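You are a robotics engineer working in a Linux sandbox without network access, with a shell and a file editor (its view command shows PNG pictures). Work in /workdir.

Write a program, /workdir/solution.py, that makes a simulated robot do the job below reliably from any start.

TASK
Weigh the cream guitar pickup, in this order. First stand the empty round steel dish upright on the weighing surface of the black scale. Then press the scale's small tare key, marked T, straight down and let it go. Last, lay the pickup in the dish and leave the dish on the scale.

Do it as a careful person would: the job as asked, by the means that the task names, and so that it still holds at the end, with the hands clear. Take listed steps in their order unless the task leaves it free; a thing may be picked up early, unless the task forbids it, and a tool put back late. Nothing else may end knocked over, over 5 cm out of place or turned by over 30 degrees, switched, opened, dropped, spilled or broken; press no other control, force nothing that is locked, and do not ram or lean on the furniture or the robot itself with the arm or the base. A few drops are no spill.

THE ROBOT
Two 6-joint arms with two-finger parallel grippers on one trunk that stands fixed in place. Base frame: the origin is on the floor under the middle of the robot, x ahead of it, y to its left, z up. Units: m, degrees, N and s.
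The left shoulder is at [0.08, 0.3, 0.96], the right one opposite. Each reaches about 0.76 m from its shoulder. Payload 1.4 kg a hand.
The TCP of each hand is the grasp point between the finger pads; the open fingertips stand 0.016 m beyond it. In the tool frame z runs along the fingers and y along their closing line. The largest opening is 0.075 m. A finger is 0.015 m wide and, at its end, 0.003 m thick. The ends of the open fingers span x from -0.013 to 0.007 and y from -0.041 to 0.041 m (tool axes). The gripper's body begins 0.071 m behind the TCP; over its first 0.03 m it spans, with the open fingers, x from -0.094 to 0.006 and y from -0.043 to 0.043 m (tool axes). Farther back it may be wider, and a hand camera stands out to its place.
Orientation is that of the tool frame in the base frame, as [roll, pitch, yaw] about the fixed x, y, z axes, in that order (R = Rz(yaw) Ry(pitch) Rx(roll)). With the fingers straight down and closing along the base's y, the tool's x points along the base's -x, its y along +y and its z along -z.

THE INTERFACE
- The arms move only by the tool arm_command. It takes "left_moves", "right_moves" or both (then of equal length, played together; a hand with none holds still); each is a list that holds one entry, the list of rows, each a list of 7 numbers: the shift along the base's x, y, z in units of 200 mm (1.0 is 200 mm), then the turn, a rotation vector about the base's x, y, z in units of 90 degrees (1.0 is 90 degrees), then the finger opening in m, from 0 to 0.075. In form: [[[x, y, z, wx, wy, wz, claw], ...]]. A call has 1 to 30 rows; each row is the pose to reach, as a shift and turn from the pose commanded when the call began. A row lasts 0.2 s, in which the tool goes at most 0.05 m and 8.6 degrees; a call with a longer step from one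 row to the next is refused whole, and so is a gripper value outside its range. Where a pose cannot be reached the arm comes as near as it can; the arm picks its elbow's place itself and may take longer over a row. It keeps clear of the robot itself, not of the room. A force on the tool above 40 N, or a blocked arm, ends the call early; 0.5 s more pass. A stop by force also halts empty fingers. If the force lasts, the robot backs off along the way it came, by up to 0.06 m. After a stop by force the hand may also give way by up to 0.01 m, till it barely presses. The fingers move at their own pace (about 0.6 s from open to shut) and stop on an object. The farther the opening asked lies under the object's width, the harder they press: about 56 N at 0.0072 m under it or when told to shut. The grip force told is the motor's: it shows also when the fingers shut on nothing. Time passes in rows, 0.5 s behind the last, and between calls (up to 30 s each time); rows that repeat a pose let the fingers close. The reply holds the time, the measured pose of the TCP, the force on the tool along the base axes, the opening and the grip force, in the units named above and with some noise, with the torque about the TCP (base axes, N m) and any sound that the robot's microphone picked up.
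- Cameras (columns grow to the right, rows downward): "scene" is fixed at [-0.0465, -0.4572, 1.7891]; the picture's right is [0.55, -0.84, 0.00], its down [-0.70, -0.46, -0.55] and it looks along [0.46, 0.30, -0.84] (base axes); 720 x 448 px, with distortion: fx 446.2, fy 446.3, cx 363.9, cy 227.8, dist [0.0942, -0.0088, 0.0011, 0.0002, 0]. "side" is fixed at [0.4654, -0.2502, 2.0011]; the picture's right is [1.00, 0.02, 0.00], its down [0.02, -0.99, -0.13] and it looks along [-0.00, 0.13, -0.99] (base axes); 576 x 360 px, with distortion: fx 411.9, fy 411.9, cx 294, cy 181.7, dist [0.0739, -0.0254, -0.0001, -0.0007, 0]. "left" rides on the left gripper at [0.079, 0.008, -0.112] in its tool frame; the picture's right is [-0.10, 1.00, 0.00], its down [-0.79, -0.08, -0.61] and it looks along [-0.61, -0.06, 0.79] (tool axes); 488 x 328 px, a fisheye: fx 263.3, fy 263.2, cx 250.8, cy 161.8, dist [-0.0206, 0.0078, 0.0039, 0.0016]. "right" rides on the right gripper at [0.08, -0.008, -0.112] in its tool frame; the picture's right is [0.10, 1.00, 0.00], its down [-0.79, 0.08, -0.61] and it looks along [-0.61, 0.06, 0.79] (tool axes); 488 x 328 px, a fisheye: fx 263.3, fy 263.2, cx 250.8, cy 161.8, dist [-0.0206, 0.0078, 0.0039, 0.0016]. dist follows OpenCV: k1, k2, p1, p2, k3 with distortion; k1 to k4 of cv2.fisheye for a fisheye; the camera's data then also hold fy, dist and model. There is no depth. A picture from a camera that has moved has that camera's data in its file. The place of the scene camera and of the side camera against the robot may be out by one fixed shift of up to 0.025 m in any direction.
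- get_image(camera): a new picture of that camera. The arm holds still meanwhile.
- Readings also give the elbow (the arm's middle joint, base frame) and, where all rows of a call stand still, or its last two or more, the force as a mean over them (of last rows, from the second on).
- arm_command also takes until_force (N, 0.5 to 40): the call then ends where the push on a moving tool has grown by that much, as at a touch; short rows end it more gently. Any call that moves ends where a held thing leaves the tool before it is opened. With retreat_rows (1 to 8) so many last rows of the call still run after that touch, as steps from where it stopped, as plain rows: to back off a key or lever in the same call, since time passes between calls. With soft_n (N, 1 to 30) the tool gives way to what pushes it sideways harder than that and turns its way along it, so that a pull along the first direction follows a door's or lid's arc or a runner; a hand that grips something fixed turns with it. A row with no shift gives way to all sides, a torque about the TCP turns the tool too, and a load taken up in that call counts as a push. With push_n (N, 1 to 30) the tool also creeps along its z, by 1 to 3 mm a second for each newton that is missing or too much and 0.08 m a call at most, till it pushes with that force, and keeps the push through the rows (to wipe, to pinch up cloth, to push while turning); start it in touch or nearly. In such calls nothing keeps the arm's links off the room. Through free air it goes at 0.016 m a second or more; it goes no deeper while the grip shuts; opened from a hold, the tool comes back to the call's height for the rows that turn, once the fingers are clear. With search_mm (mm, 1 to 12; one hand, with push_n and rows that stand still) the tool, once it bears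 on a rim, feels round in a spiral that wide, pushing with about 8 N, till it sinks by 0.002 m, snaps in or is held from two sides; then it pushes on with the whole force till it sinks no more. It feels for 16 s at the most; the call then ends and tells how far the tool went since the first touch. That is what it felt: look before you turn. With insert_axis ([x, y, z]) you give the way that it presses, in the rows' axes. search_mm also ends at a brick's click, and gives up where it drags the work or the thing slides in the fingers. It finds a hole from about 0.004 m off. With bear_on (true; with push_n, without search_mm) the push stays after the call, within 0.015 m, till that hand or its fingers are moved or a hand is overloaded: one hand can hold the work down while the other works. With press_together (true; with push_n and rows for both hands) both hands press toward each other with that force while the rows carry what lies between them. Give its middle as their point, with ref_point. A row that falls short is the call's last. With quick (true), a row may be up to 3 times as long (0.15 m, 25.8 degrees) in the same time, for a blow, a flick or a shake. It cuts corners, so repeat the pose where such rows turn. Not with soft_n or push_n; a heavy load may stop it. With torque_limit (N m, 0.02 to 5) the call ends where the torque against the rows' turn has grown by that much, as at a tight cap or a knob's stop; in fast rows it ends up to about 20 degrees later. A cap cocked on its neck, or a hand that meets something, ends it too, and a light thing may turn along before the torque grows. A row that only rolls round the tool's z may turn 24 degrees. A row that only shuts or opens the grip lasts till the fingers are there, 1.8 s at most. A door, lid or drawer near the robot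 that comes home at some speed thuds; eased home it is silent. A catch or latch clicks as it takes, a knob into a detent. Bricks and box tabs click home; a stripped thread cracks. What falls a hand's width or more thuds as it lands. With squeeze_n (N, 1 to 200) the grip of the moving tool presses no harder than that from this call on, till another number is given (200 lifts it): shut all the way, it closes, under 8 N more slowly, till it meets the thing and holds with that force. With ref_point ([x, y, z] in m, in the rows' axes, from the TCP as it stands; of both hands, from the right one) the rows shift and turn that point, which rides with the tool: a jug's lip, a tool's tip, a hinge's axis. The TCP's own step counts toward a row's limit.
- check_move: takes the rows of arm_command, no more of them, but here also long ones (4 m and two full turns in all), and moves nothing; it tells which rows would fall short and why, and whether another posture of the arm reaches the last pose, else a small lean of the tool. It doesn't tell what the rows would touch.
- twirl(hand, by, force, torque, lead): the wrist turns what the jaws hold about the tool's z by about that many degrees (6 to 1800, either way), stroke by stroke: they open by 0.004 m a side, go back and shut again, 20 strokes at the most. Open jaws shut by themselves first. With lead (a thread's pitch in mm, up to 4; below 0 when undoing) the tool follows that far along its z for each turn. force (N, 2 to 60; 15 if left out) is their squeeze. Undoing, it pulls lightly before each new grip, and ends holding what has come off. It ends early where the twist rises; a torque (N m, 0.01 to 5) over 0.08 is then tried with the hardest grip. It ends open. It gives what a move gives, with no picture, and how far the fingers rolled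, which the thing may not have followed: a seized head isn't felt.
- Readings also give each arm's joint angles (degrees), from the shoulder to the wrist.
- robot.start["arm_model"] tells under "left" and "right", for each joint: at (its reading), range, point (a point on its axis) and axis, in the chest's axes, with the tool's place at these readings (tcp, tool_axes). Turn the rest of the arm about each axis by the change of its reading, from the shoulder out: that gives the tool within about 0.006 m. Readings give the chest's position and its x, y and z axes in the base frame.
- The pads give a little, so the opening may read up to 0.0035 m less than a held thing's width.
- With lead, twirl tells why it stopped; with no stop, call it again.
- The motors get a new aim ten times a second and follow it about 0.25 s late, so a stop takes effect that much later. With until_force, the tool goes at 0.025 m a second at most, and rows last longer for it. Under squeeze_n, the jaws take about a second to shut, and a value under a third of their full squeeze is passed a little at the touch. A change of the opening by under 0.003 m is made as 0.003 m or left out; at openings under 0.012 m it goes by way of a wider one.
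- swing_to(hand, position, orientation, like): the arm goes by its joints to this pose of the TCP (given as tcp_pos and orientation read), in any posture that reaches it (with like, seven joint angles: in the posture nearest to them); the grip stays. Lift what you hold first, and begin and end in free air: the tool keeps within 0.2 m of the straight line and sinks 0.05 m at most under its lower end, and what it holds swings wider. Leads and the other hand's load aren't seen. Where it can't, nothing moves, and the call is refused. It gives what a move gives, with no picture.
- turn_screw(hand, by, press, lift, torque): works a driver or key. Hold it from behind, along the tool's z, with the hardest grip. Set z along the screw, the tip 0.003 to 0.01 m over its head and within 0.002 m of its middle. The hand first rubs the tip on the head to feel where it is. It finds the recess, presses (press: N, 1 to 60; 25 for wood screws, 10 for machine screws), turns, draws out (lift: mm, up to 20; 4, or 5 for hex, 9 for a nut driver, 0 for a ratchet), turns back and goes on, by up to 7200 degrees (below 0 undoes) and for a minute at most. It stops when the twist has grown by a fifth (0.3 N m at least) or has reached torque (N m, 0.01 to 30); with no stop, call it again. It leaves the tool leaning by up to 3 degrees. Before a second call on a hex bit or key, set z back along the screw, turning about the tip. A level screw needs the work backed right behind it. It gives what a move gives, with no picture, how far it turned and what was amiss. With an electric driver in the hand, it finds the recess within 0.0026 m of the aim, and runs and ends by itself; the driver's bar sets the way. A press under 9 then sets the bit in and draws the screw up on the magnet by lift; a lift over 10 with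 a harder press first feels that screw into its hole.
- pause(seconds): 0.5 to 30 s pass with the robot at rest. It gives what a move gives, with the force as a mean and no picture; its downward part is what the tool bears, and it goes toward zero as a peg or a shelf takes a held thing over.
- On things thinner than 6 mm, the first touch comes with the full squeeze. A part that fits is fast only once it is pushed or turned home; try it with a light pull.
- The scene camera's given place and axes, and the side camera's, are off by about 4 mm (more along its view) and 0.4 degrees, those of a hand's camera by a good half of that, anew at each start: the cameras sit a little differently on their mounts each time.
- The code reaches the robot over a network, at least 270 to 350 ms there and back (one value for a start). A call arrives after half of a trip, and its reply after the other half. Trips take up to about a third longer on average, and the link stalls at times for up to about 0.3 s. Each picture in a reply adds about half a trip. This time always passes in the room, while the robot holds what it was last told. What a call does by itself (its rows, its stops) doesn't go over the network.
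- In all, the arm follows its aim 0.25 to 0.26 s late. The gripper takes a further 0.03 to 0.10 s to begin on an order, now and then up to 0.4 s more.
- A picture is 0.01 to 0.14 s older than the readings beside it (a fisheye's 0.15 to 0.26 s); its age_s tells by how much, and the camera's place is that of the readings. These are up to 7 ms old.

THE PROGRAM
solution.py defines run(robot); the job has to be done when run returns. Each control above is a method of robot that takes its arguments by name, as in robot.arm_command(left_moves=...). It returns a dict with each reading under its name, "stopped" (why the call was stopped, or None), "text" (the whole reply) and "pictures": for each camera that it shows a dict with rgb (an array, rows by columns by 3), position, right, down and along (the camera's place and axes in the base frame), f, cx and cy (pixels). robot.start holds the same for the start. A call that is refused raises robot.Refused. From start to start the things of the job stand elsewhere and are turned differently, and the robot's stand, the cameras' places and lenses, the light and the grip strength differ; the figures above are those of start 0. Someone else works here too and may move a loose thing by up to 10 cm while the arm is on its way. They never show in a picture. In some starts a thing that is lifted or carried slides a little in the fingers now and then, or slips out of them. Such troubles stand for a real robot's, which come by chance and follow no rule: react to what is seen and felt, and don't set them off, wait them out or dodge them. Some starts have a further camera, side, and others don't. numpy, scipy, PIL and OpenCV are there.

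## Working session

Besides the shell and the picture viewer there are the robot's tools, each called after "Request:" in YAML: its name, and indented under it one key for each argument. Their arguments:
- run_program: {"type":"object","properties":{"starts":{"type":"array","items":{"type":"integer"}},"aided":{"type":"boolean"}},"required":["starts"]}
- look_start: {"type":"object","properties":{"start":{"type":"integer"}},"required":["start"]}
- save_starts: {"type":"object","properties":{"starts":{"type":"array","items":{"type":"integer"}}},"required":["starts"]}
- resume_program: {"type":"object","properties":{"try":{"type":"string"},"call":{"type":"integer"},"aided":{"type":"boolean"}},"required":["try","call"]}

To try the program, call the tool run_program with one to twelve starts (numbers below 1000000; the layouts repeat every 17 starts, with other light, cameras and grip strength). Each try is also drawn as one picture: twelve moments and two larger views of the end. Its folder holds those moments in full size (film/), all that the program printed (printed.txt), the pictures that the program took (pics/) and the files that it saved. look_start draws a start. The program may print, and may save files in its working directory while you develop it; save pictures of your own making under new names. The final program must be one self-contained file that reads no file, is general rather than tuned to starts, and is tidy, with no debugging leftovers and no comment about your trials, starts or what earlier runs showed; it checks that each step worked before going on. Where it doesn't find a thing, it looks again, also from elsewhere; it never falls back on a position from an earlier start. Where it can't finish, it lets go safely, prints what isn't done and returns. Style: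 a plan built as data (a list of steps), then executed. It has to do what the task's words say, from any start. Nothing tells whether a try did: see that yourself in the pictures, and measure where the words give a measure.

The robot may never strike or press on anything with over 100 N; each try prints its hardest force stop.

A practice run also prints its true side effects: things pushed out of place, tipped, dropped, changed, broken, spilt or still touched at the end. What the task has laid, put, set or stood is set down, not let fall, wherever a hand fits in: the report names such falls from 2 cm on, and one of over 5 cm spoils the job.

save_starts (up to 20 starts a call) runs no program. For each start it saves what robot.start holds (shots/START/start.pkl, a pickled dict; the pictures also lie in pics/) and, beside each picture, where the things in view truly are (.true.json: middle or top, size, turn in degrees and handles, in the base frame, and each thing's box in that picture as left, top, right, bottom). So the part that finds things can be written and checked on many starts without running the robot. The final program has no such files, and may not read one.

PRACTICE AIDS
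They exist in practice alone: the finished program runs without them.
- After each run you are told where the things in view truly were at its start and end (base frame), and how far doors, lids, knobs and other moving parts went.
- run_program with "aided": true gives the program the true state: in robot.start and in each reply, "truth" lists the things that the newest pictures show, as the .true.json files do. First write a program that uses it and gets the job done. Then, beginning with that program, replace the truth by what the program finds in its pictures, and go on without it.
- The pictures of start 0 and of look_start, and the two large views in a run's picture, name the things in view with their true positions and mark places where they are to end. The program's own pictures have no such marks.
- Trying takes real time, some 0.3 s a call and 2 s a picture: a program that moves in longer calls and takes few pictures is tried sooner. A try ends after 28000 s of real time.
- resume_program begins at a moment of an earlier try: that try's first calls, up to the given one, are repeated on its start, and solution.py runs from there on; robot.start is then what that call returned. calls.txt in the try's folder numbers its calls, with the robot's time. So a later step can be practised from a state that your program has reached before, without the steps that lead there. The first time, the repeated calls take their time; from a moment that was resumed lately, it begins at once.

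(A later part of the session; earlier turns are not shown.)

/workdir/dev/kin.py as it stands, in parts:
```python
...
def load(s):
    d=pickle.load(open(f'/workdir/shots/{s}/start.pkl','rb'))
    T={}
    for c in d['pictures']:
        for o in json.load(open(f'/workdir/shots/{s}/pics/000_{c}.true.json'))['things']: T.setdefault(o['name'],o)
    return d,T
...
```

```bash
cd /workdir && ls runs/002_start0 runs/002_start0/pics | head -40; head -c 5000 runs/002_start0/printed.txt | tail -c 3600; cat > dev/sheet.py <<'EOF'
import cv2,sys,glob,numpy as np,os
def sheet(files,out,cols=4,k=1.0,g=1.0):
    ims=[]
    for f in files:
        im=cv2.imread(f) if isinstance(f,str) else f
        if g!=1: im=(255*(im/255.)**g).astype(np.uint8)
        if ims: im=cv2.resize(im,ims[0].shape[1::-1],interpolation=cv2.INTER_AREA)
        elif k!=1: im=cv2.resize(im,None,fx=k,fy=k,interpolation=cv2.INTER_AREA if k<1 else cv2.INTER_CUBIC)
        if isinstance(f,str): cv2.putText(im,os.path.basename(f)[:-4],(5,15),0,0.5,(0,255,255),1)
        ims.append(im)
    while len(ims)%cols: ims.append(np.zeros_like(ims[0]))
    cv2.imwrite(out,np.vstack([np.hstack(ims[i:i+cols]) for i in range(0,len(ims),cols)]))
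if __name__=='__main__':
    sheet(sys.argv[4:],sys.argv[1],int(sys.argv[2]),float(sys.argv[3]))
EOF
python3 dev/sheet.py view/s.png 4 1 $(ls runs/002_start0/pics/*right.png | tail -15)
```

```text
runs/002_start0:
calls.txt
film
film.png
log.pkl
pics
printed.txt
solution.py

runs/002_start0/pics:
000_left.json
000_left.png
000_right.json
000_right.png
000_scene.json
000_scene.png
000_side.json
000_side.png
004_right.json
004_right.png
008_right.json
008_right.png
011_right.json
011_right.png
015_right.json
015_right.png
018_right.json
018_right.png
022_right.json
022_right.png
026_right.json
026_right.png
030_right.json
030_right.png
033_right.json
033_right.png
037_right.json
037_right.png
041_right.json
041_right.png
right_ft_torque: [-0.04, -0.04, -0.02]
right_finger_gap: 0.0751
right_grasp_force: 0.1
right_joint angles: [-48.1, 24.9, 0.0, 66.8, 87.8, 90.5, -47.8]
right_elbow: [0.148, -0.398, 1.1992]
right hand out of reach, approached as far as the arm can: row 5 (row 5: joint 4 at its end (1 is at the shoulder); short by 0.015 m and 0.0 degrees)
right joints allow a turn about the tool's z of: [10.0, -70.0]
chest position: [-0.0001, -0.0, 0.96]
chest axes: [[1.0, 0.0, 0.0], [0.0, 1.0, 0.0], [0.0, 0.0, 1.0]]
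go [ 0.42 -0.35  1.1 ] err mm [-141.6 -220.6  -87. ] deg [-0.8 -0.   7.1] F [4.0, -5.6, 3.6] q [-45.7, 24.2, 0.0, 67.6, 87.6, 90.5, -44.9] gap 0.0751 None [] t 2.7
go [ 0.42 -0.35  1.1 ] err mm [-131.8 -205.5  -82.8] deg [-1.  -0.3  6.7] F [6.8, -5.4, 3.9] q [-43.1, 23.1, 0.0, 68.1, 87.8, 90.4, -41.9] gap 0.0751 None [] t 3.8
go [ 0.45 -0.2   1.1 ] err mm [-129.1 -277.3  -67.1] deg [ -2.    7.1 -12.2] F [1.9, -1.5, 2.0] q [-30.2, 16.6, 0.0, 73.0, 87.7, 89.4, -32.5] gap 0.0751 None [] t 5.8
go [ 0.45 -0.2   1.1 ] err mm [-117.6 -252.4  -62.8] deg [ -1.9   6.3 -11. ] F [3.3, -2.0, 1.7] q [-25.8, 15.7, 0.0, 73.0, 87.8, 89.1, -29.2] gap 0.0751 None [] t 7.1
go [ 0.42 -0.1   1.1 ] err mm [ -76.2 -307.   -55.5] deg [ -2.7   4.6 -22.5] F [2.3, -0.7, 1.1] q [-17.8, 13.3, 0.0, 74.3, 87.7, 89.0, -24.4] gap 0.0751 None [] t 8.8
go [ 0.42 -0.1   1.1 ] err mm [ -68.  -268.8  -51.5] deg [ -2.1   3.7 -19.9] F [1.9, -1.6, 1.1] q [-11.1, 12.2, 0.0, 74.6, 87.5, 88.8, -20.3] gap 0.0751 None [] t 10.0
go [ 0.46 -0.08  1.04] err mm [-25.3 -59.9   5.2] deg [-0.5  1.1 -4.2] F [5.3, 2.4, 4.7] q [23.1, 33.3, 0.0, 45.0, 87.9, 89.6, -1.5] gap 0.0751 None [] t 13.2
go [ 0.46 -0.08  1.04] err mm [-21.6 -51.3   3.6] deg [-0.2  0.7 -3.5] F [3.8, 0.9, 2.8] q [24.0, 34.9, 0.0, 42.9, 88.0, 89.5, -1.3] gap 0.0751 None [] t 14.3
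go [ 0.49 -0.04  1.  ] err mm [-2.5 -0.1 -2.5] deg [-0.2  0.3 -0.2] F [2.0, 1.4, 2.3] q [31.3, 43.7, 0.0, 40.8, 71.0, 90.2, 0.3] gap 0.0751 None [] t 16.5
go [ 0.49 -0.04  1.  ] err mm [1.1 2.1 0.4] deg [ 0.1 -0.3  0.1] F [0.7, 0.9, 1.9] q [31.3, 44.7, 0.0, 38.5, 71.6, 90.1, 0.0] gap 0.0751 None [] t 17.8
go [ 0.49 -0.04  1.  ] err mm [ 0.8 -0.6 -8.7] deg [-0.5  0.7 -0.2] F [1.1, 0.7, -1.2] q [34.9, 39.9, 0.0, 49.8, 66.2, 91.6, -41.5] gap 0.0751 None [] t 20.6
go [ 0.49 -0.04  1.  ] err mm [ 0.6 -0.8  0.1] deg [ 0.   0.1 -0. ] F [-1.0, -1.1, -2.4] q [34.9, 39.5, 0.0, 48.7, 67.0, 91.5, -41.6] gap 0.0751 None [] t 21.8
go [ 0.49 -0.04  1.  ] err mm [0.8 0.9 0.9] deg [0.5 0.2 0. ] F [-2.0, -2.7, -2.8] q [36.7, 36.5, 0.0, 54.8, 68.6, 91.5, -84.7] gap 0.0751 None [] t 24.7
go [ 0.49 -0.04  1.  ] err mm [0.4 0.4 0.6] deg [0.3 0.1 0.2] F [4.8, 3.6, 2.0] q [36.7, 36.1, 0.0, 55.4, 68.4, 91.5, -84.9] gap 0.0751 None [] t 25.9
go [ 0.49 -0.04  1.  ] err mm [-2.6 -0.5  6.7] deg [-0.8  0.1  0.3] F [2.4, 0.4, 0.9] q [31.5, 45.5, 0.0, 35.3, 74.7, 90.6, -0.3] gap 0.0751 None [] t 29.9
go [ 0.49 -0.04  1.  ] err mm [ 0.1  0.6 -4. ] deg [-0.4  0.2 -0.1] F [4.5, 3.1, 1.9] q [31.3, 44.6, 0.0, 39.5, 71.3, 90.3, 0.0] gap 0.0751 None [] t 31.2
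go [ 0.49 -0.04  1.  ] err mm [ 0.2  0.3 -2.8] deg [-0.6 -0.1 -0. ] F [5.7, 4.4, 1.1] q [26.7, 44.8, 0.0, 39.5, 75.9, 89.0, 55.7] gap 0.0751 None [] t 34.6
go [ 0.49 -0.04  1.  ] err mm [ 0.2 -0.7 -0.9] deg [ 0.2  0.1 -0.3] F [6.5, 3.6, 2.8] q [26.3, 44.1, 0.0, 40.4, 75.4, 88.3, 55.9] gap 0.0751 None [] t 35.8
go [0.56 0.   1.  ] err mm [ 1.1 -2.3 -1.5] deg [ 0.   1.1 -0. ] F [5.8, 3.8, 2.4] q [30.5, 42.9, 0.0, 49.7, 43.3, 89.4, 0.1] gap 0.0751 None [] t 39.3
go [0.56 0.   1.  ] err mm [ 0.1  1.3 -0.2] deg [0.4 0.1 0.2] F [9.0, 6.2, 3.
```

View /workdir/view/s.png

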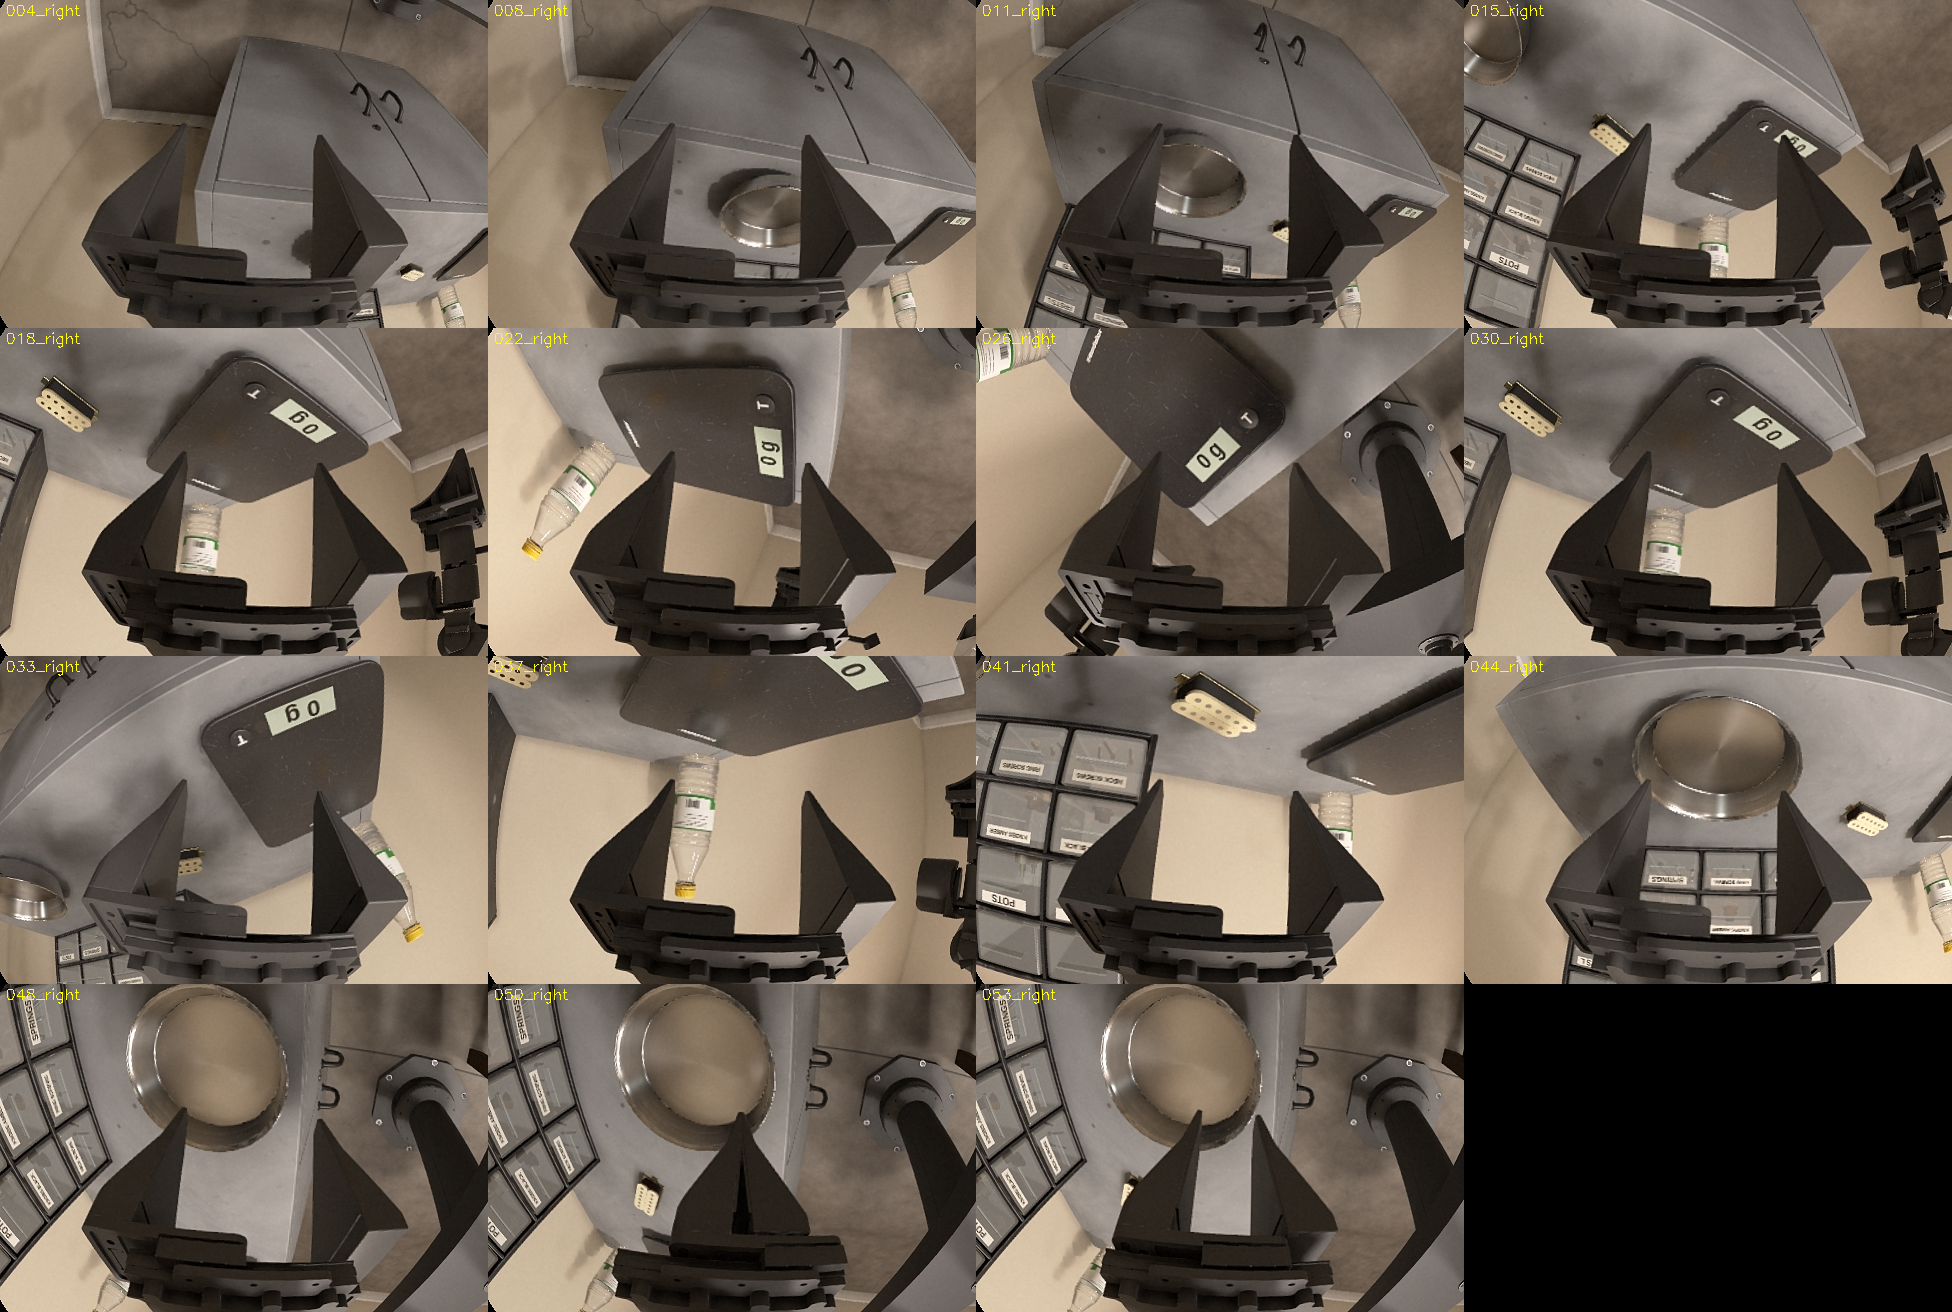

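```bash
cd /workdir/dev && cat > cam.py <<'EOF'
import numpy as np, cv2
from scipy.spatial.transform import Rotation as Rot
class Cam:
    def __init__(s,d):
        s.rgb=d.get('rgb'); s.p=np.array(d['position'],float)
        s.R=Rot.from_matrix(np.array([d['right'],d['down'],d['along']],float).T).as_matrix()
        s.f=np.array([d['f'],d.get('fy',d['f'])]); s.c=np.array([d['cx'],d['cy']]); s.k=np.array(d.get('dist',[0]*5),float); s.fish=d.get('model')=='fisheye'
    def project(s,P):
        X=(np.asarray(P,float)-s.p)@s.R
        if s.fish:
            r=np.hypot(X[...,0],X[...,1])+1e-12; t=np.arctan2(r,X[...,2]); t2=t*t; k=s.k
            m=X[...,:2]*(t*(1+t2*(k[0]+t2*(k[1]+t2*(k[2]+t2*k[3]))))/r)[...,None]
        else:
            z=np.maximum(X[...,2],1e-3); x=X[...,0]/z; y=X[...,1]/z; r2=np.minimum(x*x+y*y,2); k=s.k
            g=1+r2*(k[0]+r2*(k[1]+r2*k[4]))
            m=np.stack([x*g+2*k[2]*x*y+k[3]*(r2+2*x*x),y*g+k[2]*(r2+2*y*y)+2*k[3]*x*y],-1)
        return m*s.f+s.c
    def rays(s,uv):
        uv=np.asarray(uv,float).reshape(-1,1,2); K=np.array([[s.f[0],0,s.c[0]],[0,s.f[1],s.c[1]],[0,0,1]])
        m=(cv2.fisheye.undistortPoints(uv,K,s.k[:4]) if s.fish else cv2.undistortPoints(uv,K,s.k)).reshape(-1,2)
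        d=np.c_[m,np.ones(len(m))]@s.R.T
        return d/np.linalg.norm(d,axis=1)[:,None]
    def onplane(s,uv,z):
        d=s.rays(uv); return s.p+d*((z-s.p[2])/d[:,2])[:,None]
    def ortho(s,x0,x1,y0,y1,z,res,img=None):
        X,Y=np.meshgrid(np.arange(x0,x1,res),np.arange(y1,y0,-res))
        uv=s.project(np.stack([X,Y,np.full_like(X,z)],-1)).astype(np.float32)
        return cv2.remap(s.rgb if img is None else img,uv[...,0],uv[...,1],cv2.INTER_CUBIC)
def rrect(a,b,r,n=8):
    P=[]
    for k,(sx,sy) in enumerate(((1,1),(-1,1),(-1,-1),(1,-1))):
        for t in np.linspace(k*np.pi/2,(k+1)*np.pi/2,n): P.append([sx*(a-r)+r*np.cos(t),sy*(b-r)+r*np.sin(t)])
    return np.array(P)
EOF
cat > o1.py <<'EOF'
import pickle; from cam import *; from sheet import sheet
L=pickle.load(open('../runs/002_start0/log.pkl','rb'))
ims=[]
for i in (3,4,5,6,7,8):
    c=Cam(L[i][2]['pictures']['right'])
    o=c.ortho(0.44,0.74,-0.12,0.18,0.918,0.0005)[...,::-1].copy()
    P=rrect(.11,.085,.015)+[.59,.03]
    px=np.c_[(P[:,0]-.44)/.0005,(0.18-P[:,1])/.0005].astype(np.int32)
    cv2.polylines(o,[px],True,(0,255,0),1); cv2.circle(o,(int((.504-.44)/.0005),int((.18+.025)/.0005)),3,(0,0,255),-1)
    ims.append(o)
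sheet(ims,'../view/s.png',3,1,0.7)
for t in L[4][2]['truth']['things'] if isinstance(L[4][2]['truth'],dict) else L[4][2]['truth']: print(t)
EOF
python3 o1.py | cut -c1-250 | head -8
```

```text
{'name': 'steel parts dish', 'centre': [0.529, -0.377, 0.921], 'size': [0.15, 0.146, 0.042], 'yaw': -102.0, 'tilt': 0, 'foot_top_z': [0.9, 0.942]}
{'name': 'bench scale pan', 'top': [0.608, 0.03, 0.918], 'size': [0.146, 0.14], 'yaw': -90.0}
{'name': 'bench scale tare button', 'centre': [0.504, -0.025, 0.919], 'handles': [[0.504, -0.025, 0.921]], 'moves': 'slides', 'axis': [0.0, 0.0, -1.0], 'now': -0.0, 'shut_open': [0.0, 0.002]}
{'name': 'cream humbucker pickup', 'centre': [0.644, -0.17, 0.909], 'size': [0.083, 0.036, 0.018], 'yaw': 64.0, 'tilt': 0, 'foot_top_z': [0.9, 0.918]}
{'name': 'parts dish', 'top': [0.529, -0.377, 0.914], 'size': [0.094, 0.094], 'yaw': -102.0}
{'name': 'bench scale', 'centre': [0.59, 0.03, 0.909], 'size': [0.17, 0.22, 0.018], 'yaw': -90.0, 'tilt': 0, 'foot_top_z': [0.9, 0.918]}
{'name': 'water bottle', 'centre': [0.81, 0.1, 1.006], 'size': [0.064, 0.064, 0.213], 'yaw': -180.0, 'tilt': 0, 'foot_top_z': [0.9, 1.113]}
{'name': 'lid', 'centre': [0.81, 0.1, 1.11], 'size': [0.032, 0.032, 0.013], 'yaw': 180.0, 'tilt': 0, 'foot_top_z': [1.103, 1.116]}
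```

View /workdir/view/s.png

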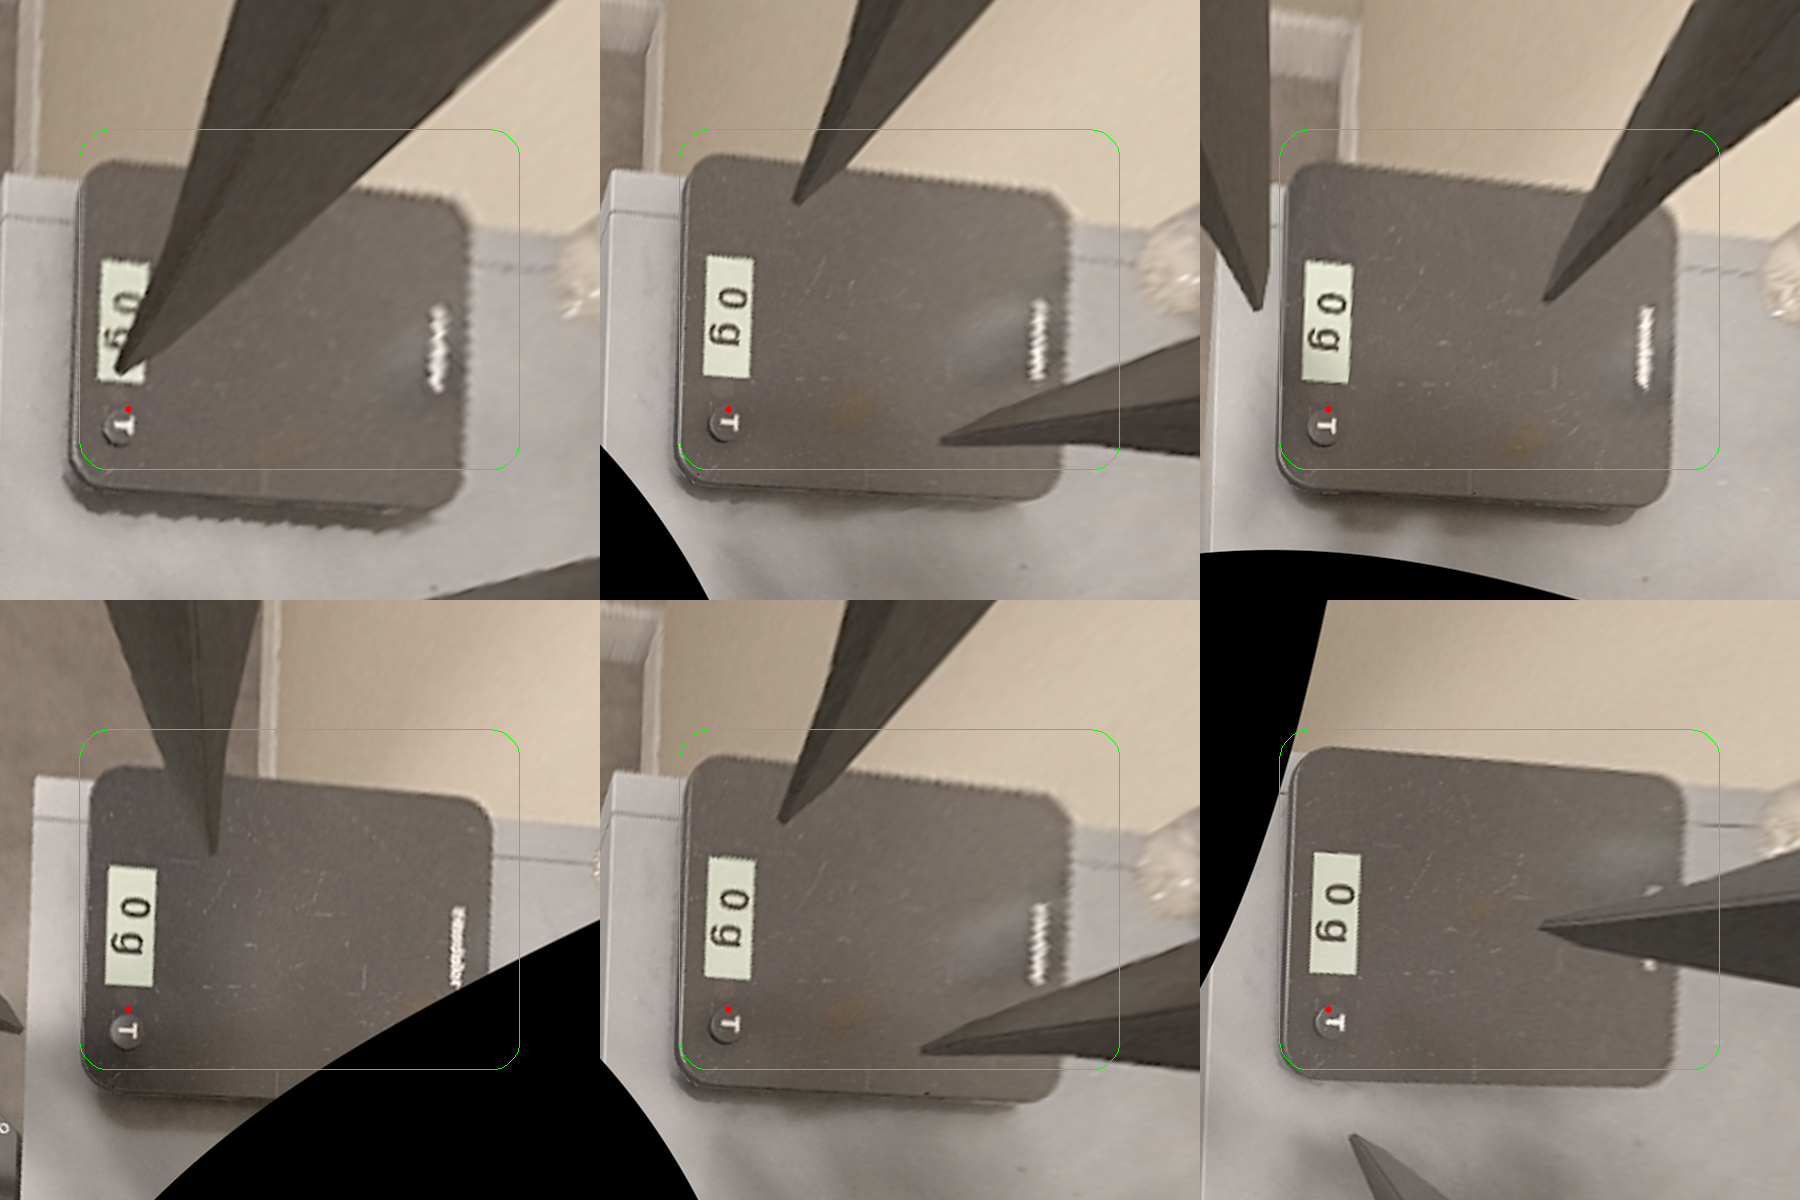

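```bash
cd /workdir/dev && cat > o2.py <<'EOF'
import cv2,numpy as np
from sheet import sheet
def crop(n,box,k,g=0.6):
    im=cv2.imread(f'../runs/002_start0/pics/{n}_right.png'); x0,y0,x1,y1=box
    im=(255*(im/255.)**g).astype(np.uint8)
    o=cv2.resize(im[y0:y1,x0:x1],None,fx=k,fy=k,interpolation=cv2.INTER_CUBIC)
    for x in range(x0-x0%20+20,x1,20): cv2.line(o,(int((x-x0+.5)*k),0),(int((x-x0+.5)*k),8),(0,255,255)); cv2.putText(o,str(x),(int((x-x0)*k)-10,20),0,0.35,(0,255,255))
    for y in range(y0-y0%20+20,y1,20): cv2.line(o,(0,int((y-y0+.5)*k)),(8,int((y-y0+.5)*k)),(0,255,255)); cv2.putText(o,str(y),(10,int((y-y0)*k)+4),0,0.35,(0,255,255))
    return o
sheet([crop('037',(70,100,420,328),2.7,0.45),crop('053',(70,100,420,328),2.7,0.45),crop('050',(70,100,420,328),2.7,0.45),crop('022',(70,0,420,228),2.7)],'../view/s.png',2)
EOF
python3 o2.py
```

```text
(no output)
```

View /workdir/view/s.png

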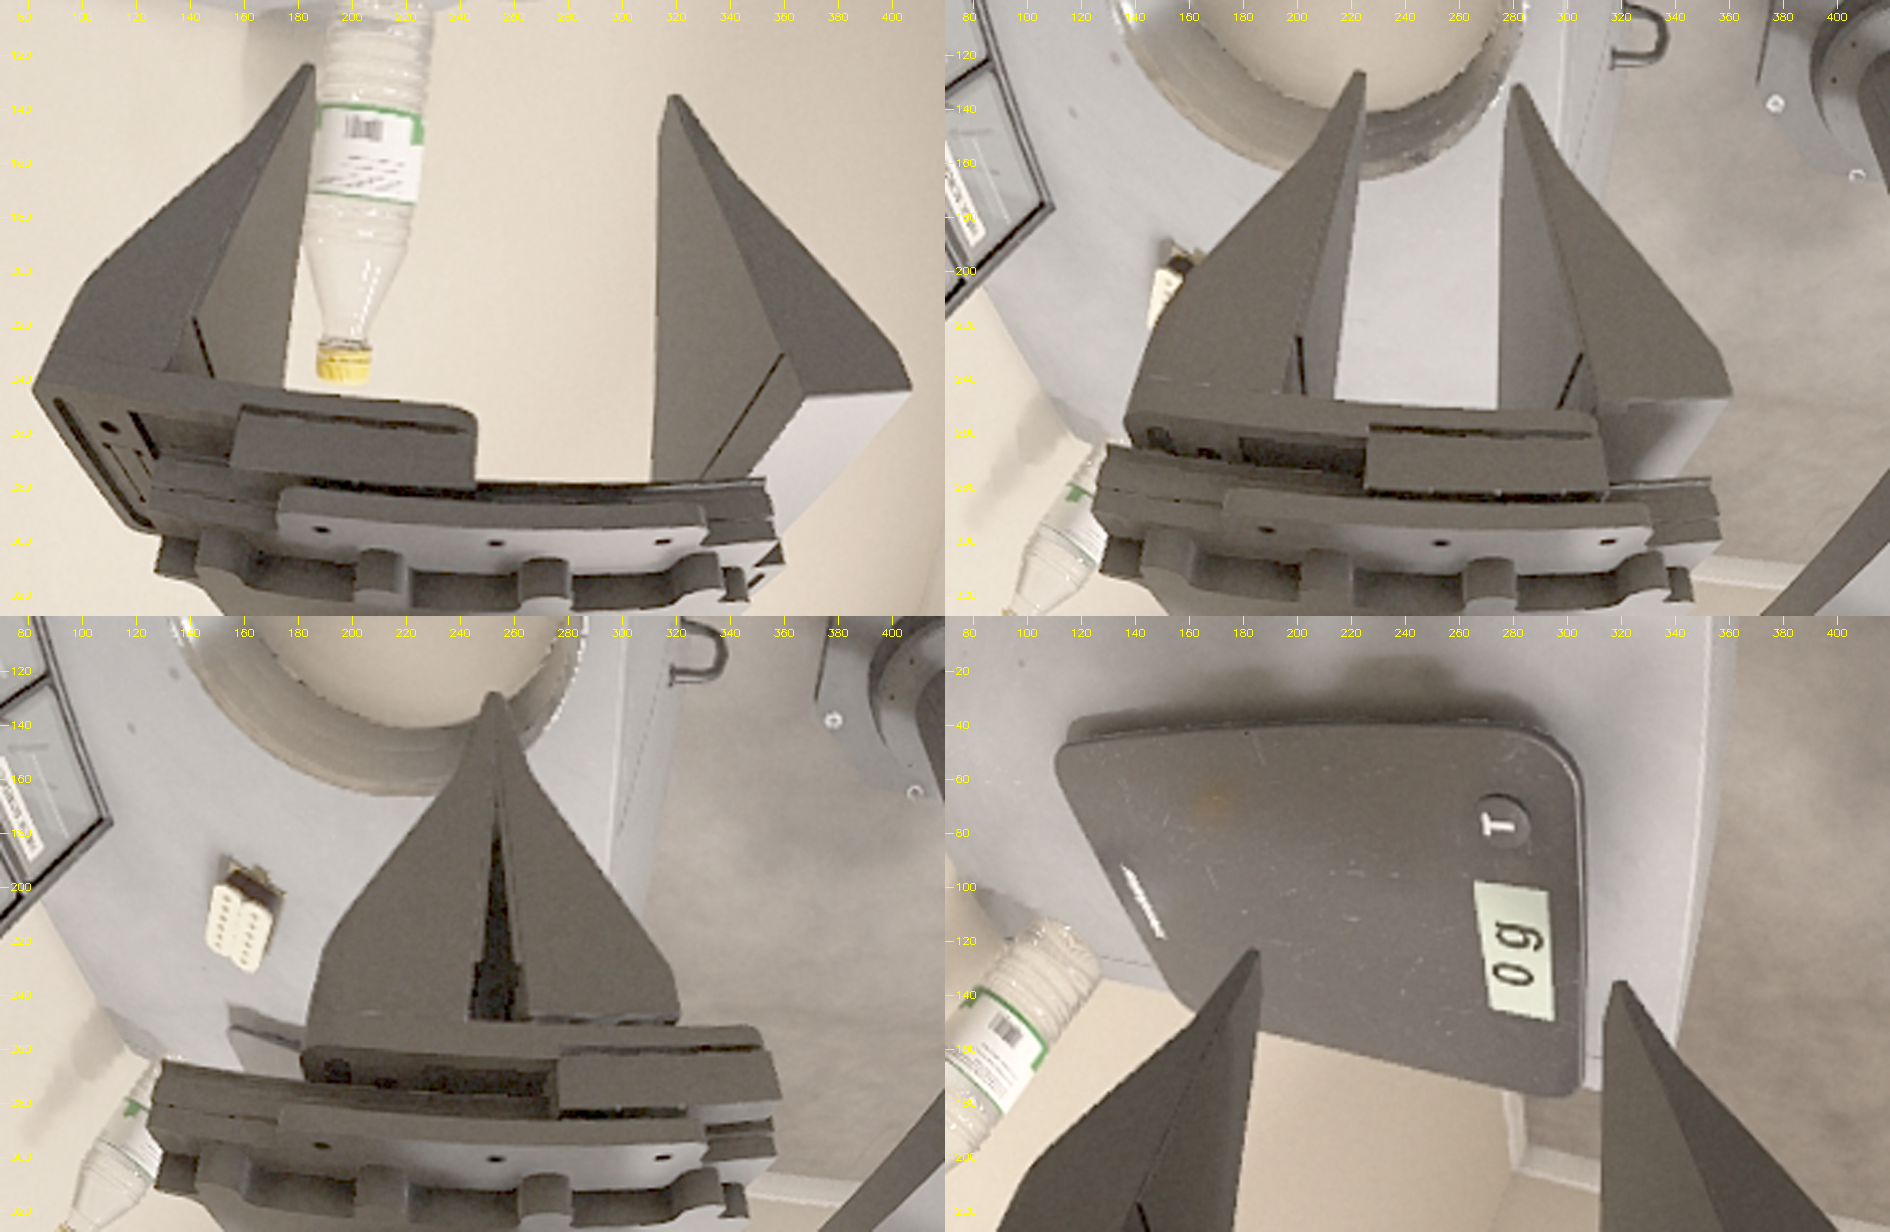

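```bash
cd /workdir/dev && cat > tri.py <<'EOF'
import pickle; from cam import *
L=pickle.load(open('../runs/002_start0/log.pkl','rb'))
tag,_,r,last=L[-1]
c=Cam(r['pictures']['right']); p=np.array(last['right_tcp_pos']); R=Rot.from_euler('xyz',last['right_orientation'],degrees=True).as_matrix()
c.p=R.T@(c.p-p); c.R=R.T@c.R; print(c.p,c.R.T)
def tri(obs,sg):
    A=np.zeros((3,3)); b=np.zeros(3)
    for g,uv in obs:
        d=c.rays([uv])[0]; o=c.p-[0,sg*g/2,0]; M=np.eye(3)-np.outer(d,d); A+=M; b+=M@o
    return np.round(np.linalg.solve(A,b)*1000,1)
print('L tip',tri([(.075,(186,124)),(.03,(225,126)),(0,(253,128))],-1))
print('R tip',tri([(.075,(318,135)),(.03,(280,131)),(0,(253,128))],1))
print('L front',tri([(.075,(187,141)),(.03,(225.5,143))],-1))
print('R front',tri([(.075,(313.5,150)),(.03,(276,147))],1))
print('R knee',tri([(.075,(341,171)),(.03,(298,167))],1))
print('R shoulder',tri([(.075,(402,230)),(.03,(356,229)),(0,(317,230))],1))
print('R base',tri([(.075,(407,243)),(.03,(361,245)),(0,(321,247))],1))
print('R base in',tri([(.075,(368,247)),(.03,(315,249))],1))
print('L base',tri([(.075,(82,243)),(.03,(138,243)),(0,(184,246))],-1))
for x,z in ((.007,.016),(-.013,.016),(.0,.016),(0,0),(-.007,.016),(.003,.016),(-.02,0),(-.04,-.02),(-.06,-.04)):
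    print(x,z,np.round(c.project([[x,-.0375,z],[x,.0375,z],[x,0,z]]),1).tolist())
for s in range(17):
    d=pickle.load(open(f'../shots/{s}/start.pkl','rb')); c=Cam(d['pictures']['right']); p=np.array(d['right_tcp_pos']); R=Rot.from_euler('xyz',d['right_orientation'],degrees=True).as_matrix()
    c.p=R.T@(c.p-p); c.R=R.T@c.R; print(s,np.round(c.p,4),np.round(c.R[:,2],3),c.f,c.c,c.rgb.shape,np.round(c.project([[.004,-.0375,.016],[.004,.0375,.016]]),1).tolist())
EOF
python3 tri.py
```

```text
[ 0.07996846 -0.00916356 -0.11183481] [[ 9.74659625e-02  9.95238529e-01 -8.10105604e-04]
 [-7.87203152e-01  7.65944967e-02 -6.11918688e-01]
 [-6.08943005e-01  6.02789616e-02  7.90920264e-01]]
L tip [ 6.4 -0.8 14.2]
R tip [ 6.6 -0.6 13.8]
L front [-4.6 -0.4 13.4]
R front [-3.3 -1.4 12.1]
R knee [  4.5   5.9 -15.4]
R shoulder [  9.7  21.3 -56.9]
R base [  8.2  22.2 -62.9]
R base in [  2.3   7.  -59.8]
L base [  9.2 -23.1 -68.4]
0.007 0.016 [[187.8, 121.0], [318.5, 132.1], [254.2, 125.9]]
-0.013 0.016 [[189.0, 149.9], [310.8, 159.4], [250.7, 154.6]]
0.0 0.016 [[188.2, 131.6], [315.7, 142.1], [252.9, 136.4]]
0 0 [[182.4, 147.3], [321.5, 158.3], [253.2, 152.7]]
-0.007 0.016 [[188.6, 141.6], [313.0, 151.6], [251.7, 146.4]]
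0.003 0.016 [[188.0, 127.1], [316.9, 137.9], [253.5, 131.9]]
-0.02 0 [[184.6, 175.9], [312.7, 185.2], [249.5, 181.0]]
-0.04 -0.02 [[181.0, 224.7], [309.6, 232.7], [246.1, 230.2]]
-0.06 -0.04 [[179.2, 271.3], [305.2, 277.8], [242.9, 276.8]]
0 [ 0.0782 -0.0082 -0.1122] [-0.61   0.058  0.791] [263.3 263.2] [250.8 161.8] (328, 488, 3) [[187.0, 122.3], [316.9, 133.3]]
1 [ 0.078  -0.0081 -0.112 ] [-0.61   0.059  0.79 ] [263.3 263.2] [250.8 161.8] (328, 488, 3) [[186.6, 121.8], [316.7, 133.0]]
2 [ 0.0797 -0.0094 -0.1124] [-0.61   0.061  0.79 ] [263.3 263.2] [250.8 161.8] (328, 488, 3) [[188.3, 124.3], [317.3, 135.4]]
3 [ 0.0806 -0.0094 -0.112 ] [-0.608  0.059  0.792] [263.3 263.2] [250.8 161.8] (328, 488, 3) [[188.7, 126.7], [317.6, 137.6]]
4 [ 0.0801 -0.0095 -0.1125] [-0.609  0.061  0.791] [263.3 263.2] [250.8 161.8] (328, 488, 3) [[188.4, 125.2], [317.2, 136.0]]
5 [ 0.0793 -0.0061 -0.1124] [-0.61   0.059  0.791] [263.3 263.2] [250.8 161.8] (328, 488, 3) [[183.2, 123.7], [312.7, 134.3]]
6 [ 0.0796 -0.0062 -0.1124] [-0.609  0.06   0.791] [263.3 263.2] [250.8 161.8] (328, 488, 3) [[183.3, 124.1], [312.6, 134.9]]
7 [ 0.0811 -0.0082 -0.1121] [-0.609  0.059  0.791] [263.3 263.2] [250.8 161.8] (328, 488, 3) [[187.0, 126.9], [315.7, 137.7]]
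8 [ 0.0784 -0.0076 -0.1121] [-0.609  0.06   0.791] [263.3 263.2] [250.8 161.8] (328, 488, 3) [[185.6, 122.8], [315.5, 133.8]]
9 [ 0.0811 -0.0086 -0.1119] [-0.609  0.057  0.791] [263.3 263.2] [250.8 161.8] (328, 488, 3) [[187.9, 127.1], [316.8, 138.0]]
10 [ 0.0811 -0.0067 -0.1122] [-0.611  0.06   0.79 ] [263.3 263.2] [250.8 161.8] (328, 488, 3) [[184.2, 126.1], [313.0, 136.8]]
11 [ 0.0802 -0.0089 -0.1123] [-0.609  0.059  0.791] [263.3 263.2] [250.8 161.8] (328, 488, 3) [[188.2, 125.5], [317.0, 136.3]]
12 [ 0.0797 -0.0066 -0.1121] [-0.61  0.06  0.79] [263.3 263.2] [250.8 161.8] (328, 488, 3) [[183.9, 124.2], [313.3, 135.1]]
13 [ 0.0778 -0.0085 -0.1123] [-0.61  0.06  0.79] [263.3 263.2] [250.8 161.8] (328, 488, 3) [[187.1, 121.3], [317.1, 132.6]]
14 [ 0.0807 -0.0074 -0.1123] [-0.609  0.06   0.791] [263.3 263.2] [250.8 161.8] (328, 488, 3) [[185.4, 126.1], [314.2, 136.8]]
15 [ 0.0782 -0.0078 -0.1124] [-0.608  0.058  0.792] [263.3 263.2] [250.8 161.8] (328, 488, 3) [[186.3, 122.6], [316.1, 133.6]]
16 [ 0.0807 -0.0079 -0.1119] [-0.607  0.061  0.792] [263.3 263.2] [250.8 161.8] (328, 488, 3) [[185.6, 126.9], [314.6, 137.7]]
```

```bash
cd /workdir/dev && cat > sfit.py <<'EOF'
import pickle,copy; from cam import *; from sheet import sheet
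from scipy.optimize import least_squares
from scipy.ndimage import map_coordinates
def finger_mask(gap):
    m=np.zeros((328,488),np.uint8); g=gap/.075
    L=np.array([[253,128],[243,160],[195,210],[184,246]])*(1-g)+np.array([[186,124],[160,161],[102,203],[82,243]])*g
    R=np.array([[253,128],[266,165],[317,230],[321,247]])*(1-g)+np.array([[318,135],[341,171],[402,230],[407,243]])*g
    cv2.fillPoly(m,[np.vstack([L,[[L[0,0]-12,250]]]).astype(np.int32),np.vstack([R,[[R[0,0]-8,280],[R[0,0]-6,150]]]).astype(np.int32)],1); m[238:,80:410]=1
    return cv2.dilate(m,np.ones((11,11),np.uint8))
def model(m):
    dx,dw,dh,r,a,b=m
    P=[];N=[];K=[]
    for t in np.linspace(-.9,.9,12):
        for s in (-1,1): P.append([dx+s*dh,t*dw,0]);N.append([s,0,0]);K.append(0)
    for t in np.linspace(-.75,.75,6):
        for s in (-1,1): P.append([dx+t*dh,s*dw,0]);N.append([0,s,0]);K.append(0)
    for t in np.linspace(-1,1,14):
        for s in (-1,1):
            P.append([s*a,t*(b-r),0]);N.append([s,0,0]);K.append(1);P.append([t*(a-r),s*b,0]);N.append([0,s,0]);K.append(1)
    for sx in (-1,1):
        for sy in (-1,1):
            for t in np.radians([22,45,68]):
                P.append([sx*(a-r+r*np.cos(t)),sy*(b-r+r*np.sin(t)),0]);N.append([sx*np.cos(t),sy*np.sin(t),0]);K.append(1)
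    return np.array(P),np.array(N,float),np.array(K)
def moved(c,x):
    c=copy.copy(c); c.p=c.p+x[:3]; c.R=Rot.from_rotvec(x[3:]).as_matrix()@c.R; return c
def measure(c,G,mask,P,N,K,W):
    uv=c.project(P); T=np.cross([0,0,1],N); t=c.project(P+1e-3*T)-uv; t/=np.linalg.norm(t,axis=1)[:,None]
    n=np.c_[-t[:,1],t[:,0]]; n*=np.sign(((c.project(P+1e-3*N)-uv)*n).sum(1))[:,None]
    s=np.arange(-W,W+.01,.25); S=uv[:,None]+s[None,:,None]*n[:,None]
    pr=sum(map_coordinates(G,[(S+k*t[:,None])[...,1],(S+k*t[:,None])[...,0]],order=1,mode='nearest') for k in (-1.5,0,1.5))/3
    g=np.gradient(pr,axis=1)*4*np.where(K==0,-1,1)[:,None]
    g=cv2.GaussianBlur(g,(0,0),2,sigmaY=.01)
    i=g.argmax(1); ok=(g.max(1)>4)&(i>0)&(i<len(s)-1)
    q=uv+s[i][:,None]*n
    ok&=(q[:,0]>3)&(q[:,0]<484)&(q[:,1]>3)&(q[:,1]<324)
    ok&=mask[np.clip(q[:,1].astype(int),0,327),np.clip(q[:,0].astype(int),0,487)]==0
    ok&=(K==0)|(((P-c.p)*N).sum(1)>0.01)
    return q,n,ok
def init(c,ctr):
    o=c.ortho(ctr[0]-.15,ctr[0]-.02,ctr[1]-.08,ctr[1]+.08,.918,.001).astype(np.float32)
    v=o[...,1]; t=np.zeros((80,40),np.float32); t[10:70,8:32]=1
    r=cv2.matchTemplate(v,t,cv2.TM_CCOEFF_NORMED); y,x=np.unravel_index(r.argmax(),r.shape)
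    return np.array([-.086-(-.15+(x+20)*.001),0-(.08-(y+40)*.001),0,0,0,0])
def fit(c,ctr,m,gap=.075,x=None):
    G=cv2.GaussianBlur(c.rgb.astype(np.float32).mean(2),(0,0),.6); mask=finger_mask(gap)
    P,N,K=model(m); P=P+ctr
    if x is None: x=init(c,ctr)
    for W,only in ((6,1),(4,1),(16,0),(10,0),(5,0),(3,0),(2,0)):
        q,n,ok=measure(moved(c,x),G,mask,P,N,K,W)
        if only: ok&=K==0
        f=lambda x:np.r_[((moved(c,x).project(P)-q)*n).sum(1)[ok],x[:3]/.03,x[3:]/.1]
        x=least_squares(f,x,loss='cauchy',f_scale=max(.5,W/6),x_scale=[.01]*3+[.05]*3).x
    return x,q,n,ok,np.std(f(x)[:-6])
if __name__=='__main__':
    L=pickle.load(open('../runs/002_start0/log.pkl','rb')); ctr=np.array([.59,.03,.918])
    m=np.array([-.086,.030,.012,.02,.11,.085]); cs=[Cam(L[i][2]['pictures']['right']) for i in (3,4,5,6,7,8)]
    for it in range(2):
        F=[fit(c,ctr,m) for c in cs]
        def f(v):
            P=model(np.r_[v[:4],.11,.085])[0]+ctr
            return np.concatenate([((moved(c,v[4+6*i:10+6*i]).project(P)-F[i][1])*F[i][2]).sum(1)[F[i][3]] for i,c in enumerate(cs)])
        v=least_squares(f,np.r_[m[:4],np.concatenate([a[0] for a in F])],loss='cauchy',f_scale=.5,x_scale=.01).x; m[:4]=v[:4]; print(m)
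    ims=[]
    for c,a,i in zip(cs,F,(3,4,5,6,7,8)):
        x=a[0]; tcp=np.array(L[i][3]['right_tcp_pos']); e=Rot.from_rotvec(x[3:]).apply(tcp-c.p)+c.p+x[:3]-tcp
        print(np.round(e*1e3,1),np.round(np.degrees(x[3:]),2),a[3].sum(),round(a[4],2))
        o=moved(c,x).ortho(0.46,0.72,-0.08,0.14,0.918,0.0004)[...,::-1].copy()
        for p in model(m)[0]+ctr: cv2.circle(o,(int((p[0]-.46)/.0004+.5),int((.14-p[1])/.0004+.5)),1,(0,255,0),-1)
        cv2.circle(o,(int((.504-.46)/.0004),int((.14+.025)/.0004)),2,(0,0,255),-1); ims.append(o)
    sheet(ims,'../view/s.png',3,1,0.7)
EOF
python3 sfit.py
```

```text
[-0.08609743  0.03080877  0.0123449   0.02017585  0.11        0.085     ]
[-0.08611913  0.03079768  0.01235105  0.02012812  0.11        0.085     ]
[-3.9 -2.1  4.8] [ 0.32 -2.98  2.42] 45 0.11
[-6.3  2.9  4.4] [ 0.07 -3.18  2.15] 65 0.13
[-4.   2.9  5.9] [ 0.31 -2.96  2.29] 69 0.18
[-3.1  5.3  6.1] [ 0.83 -2.73  2.09] 75 0.13
[-6.7  3.6  4.3] [-0.02 -3.19  2.34] 64 0.12
[-8.3  5.6  2.6] [-0.38 -3.35  2.09] 80 0.26
```

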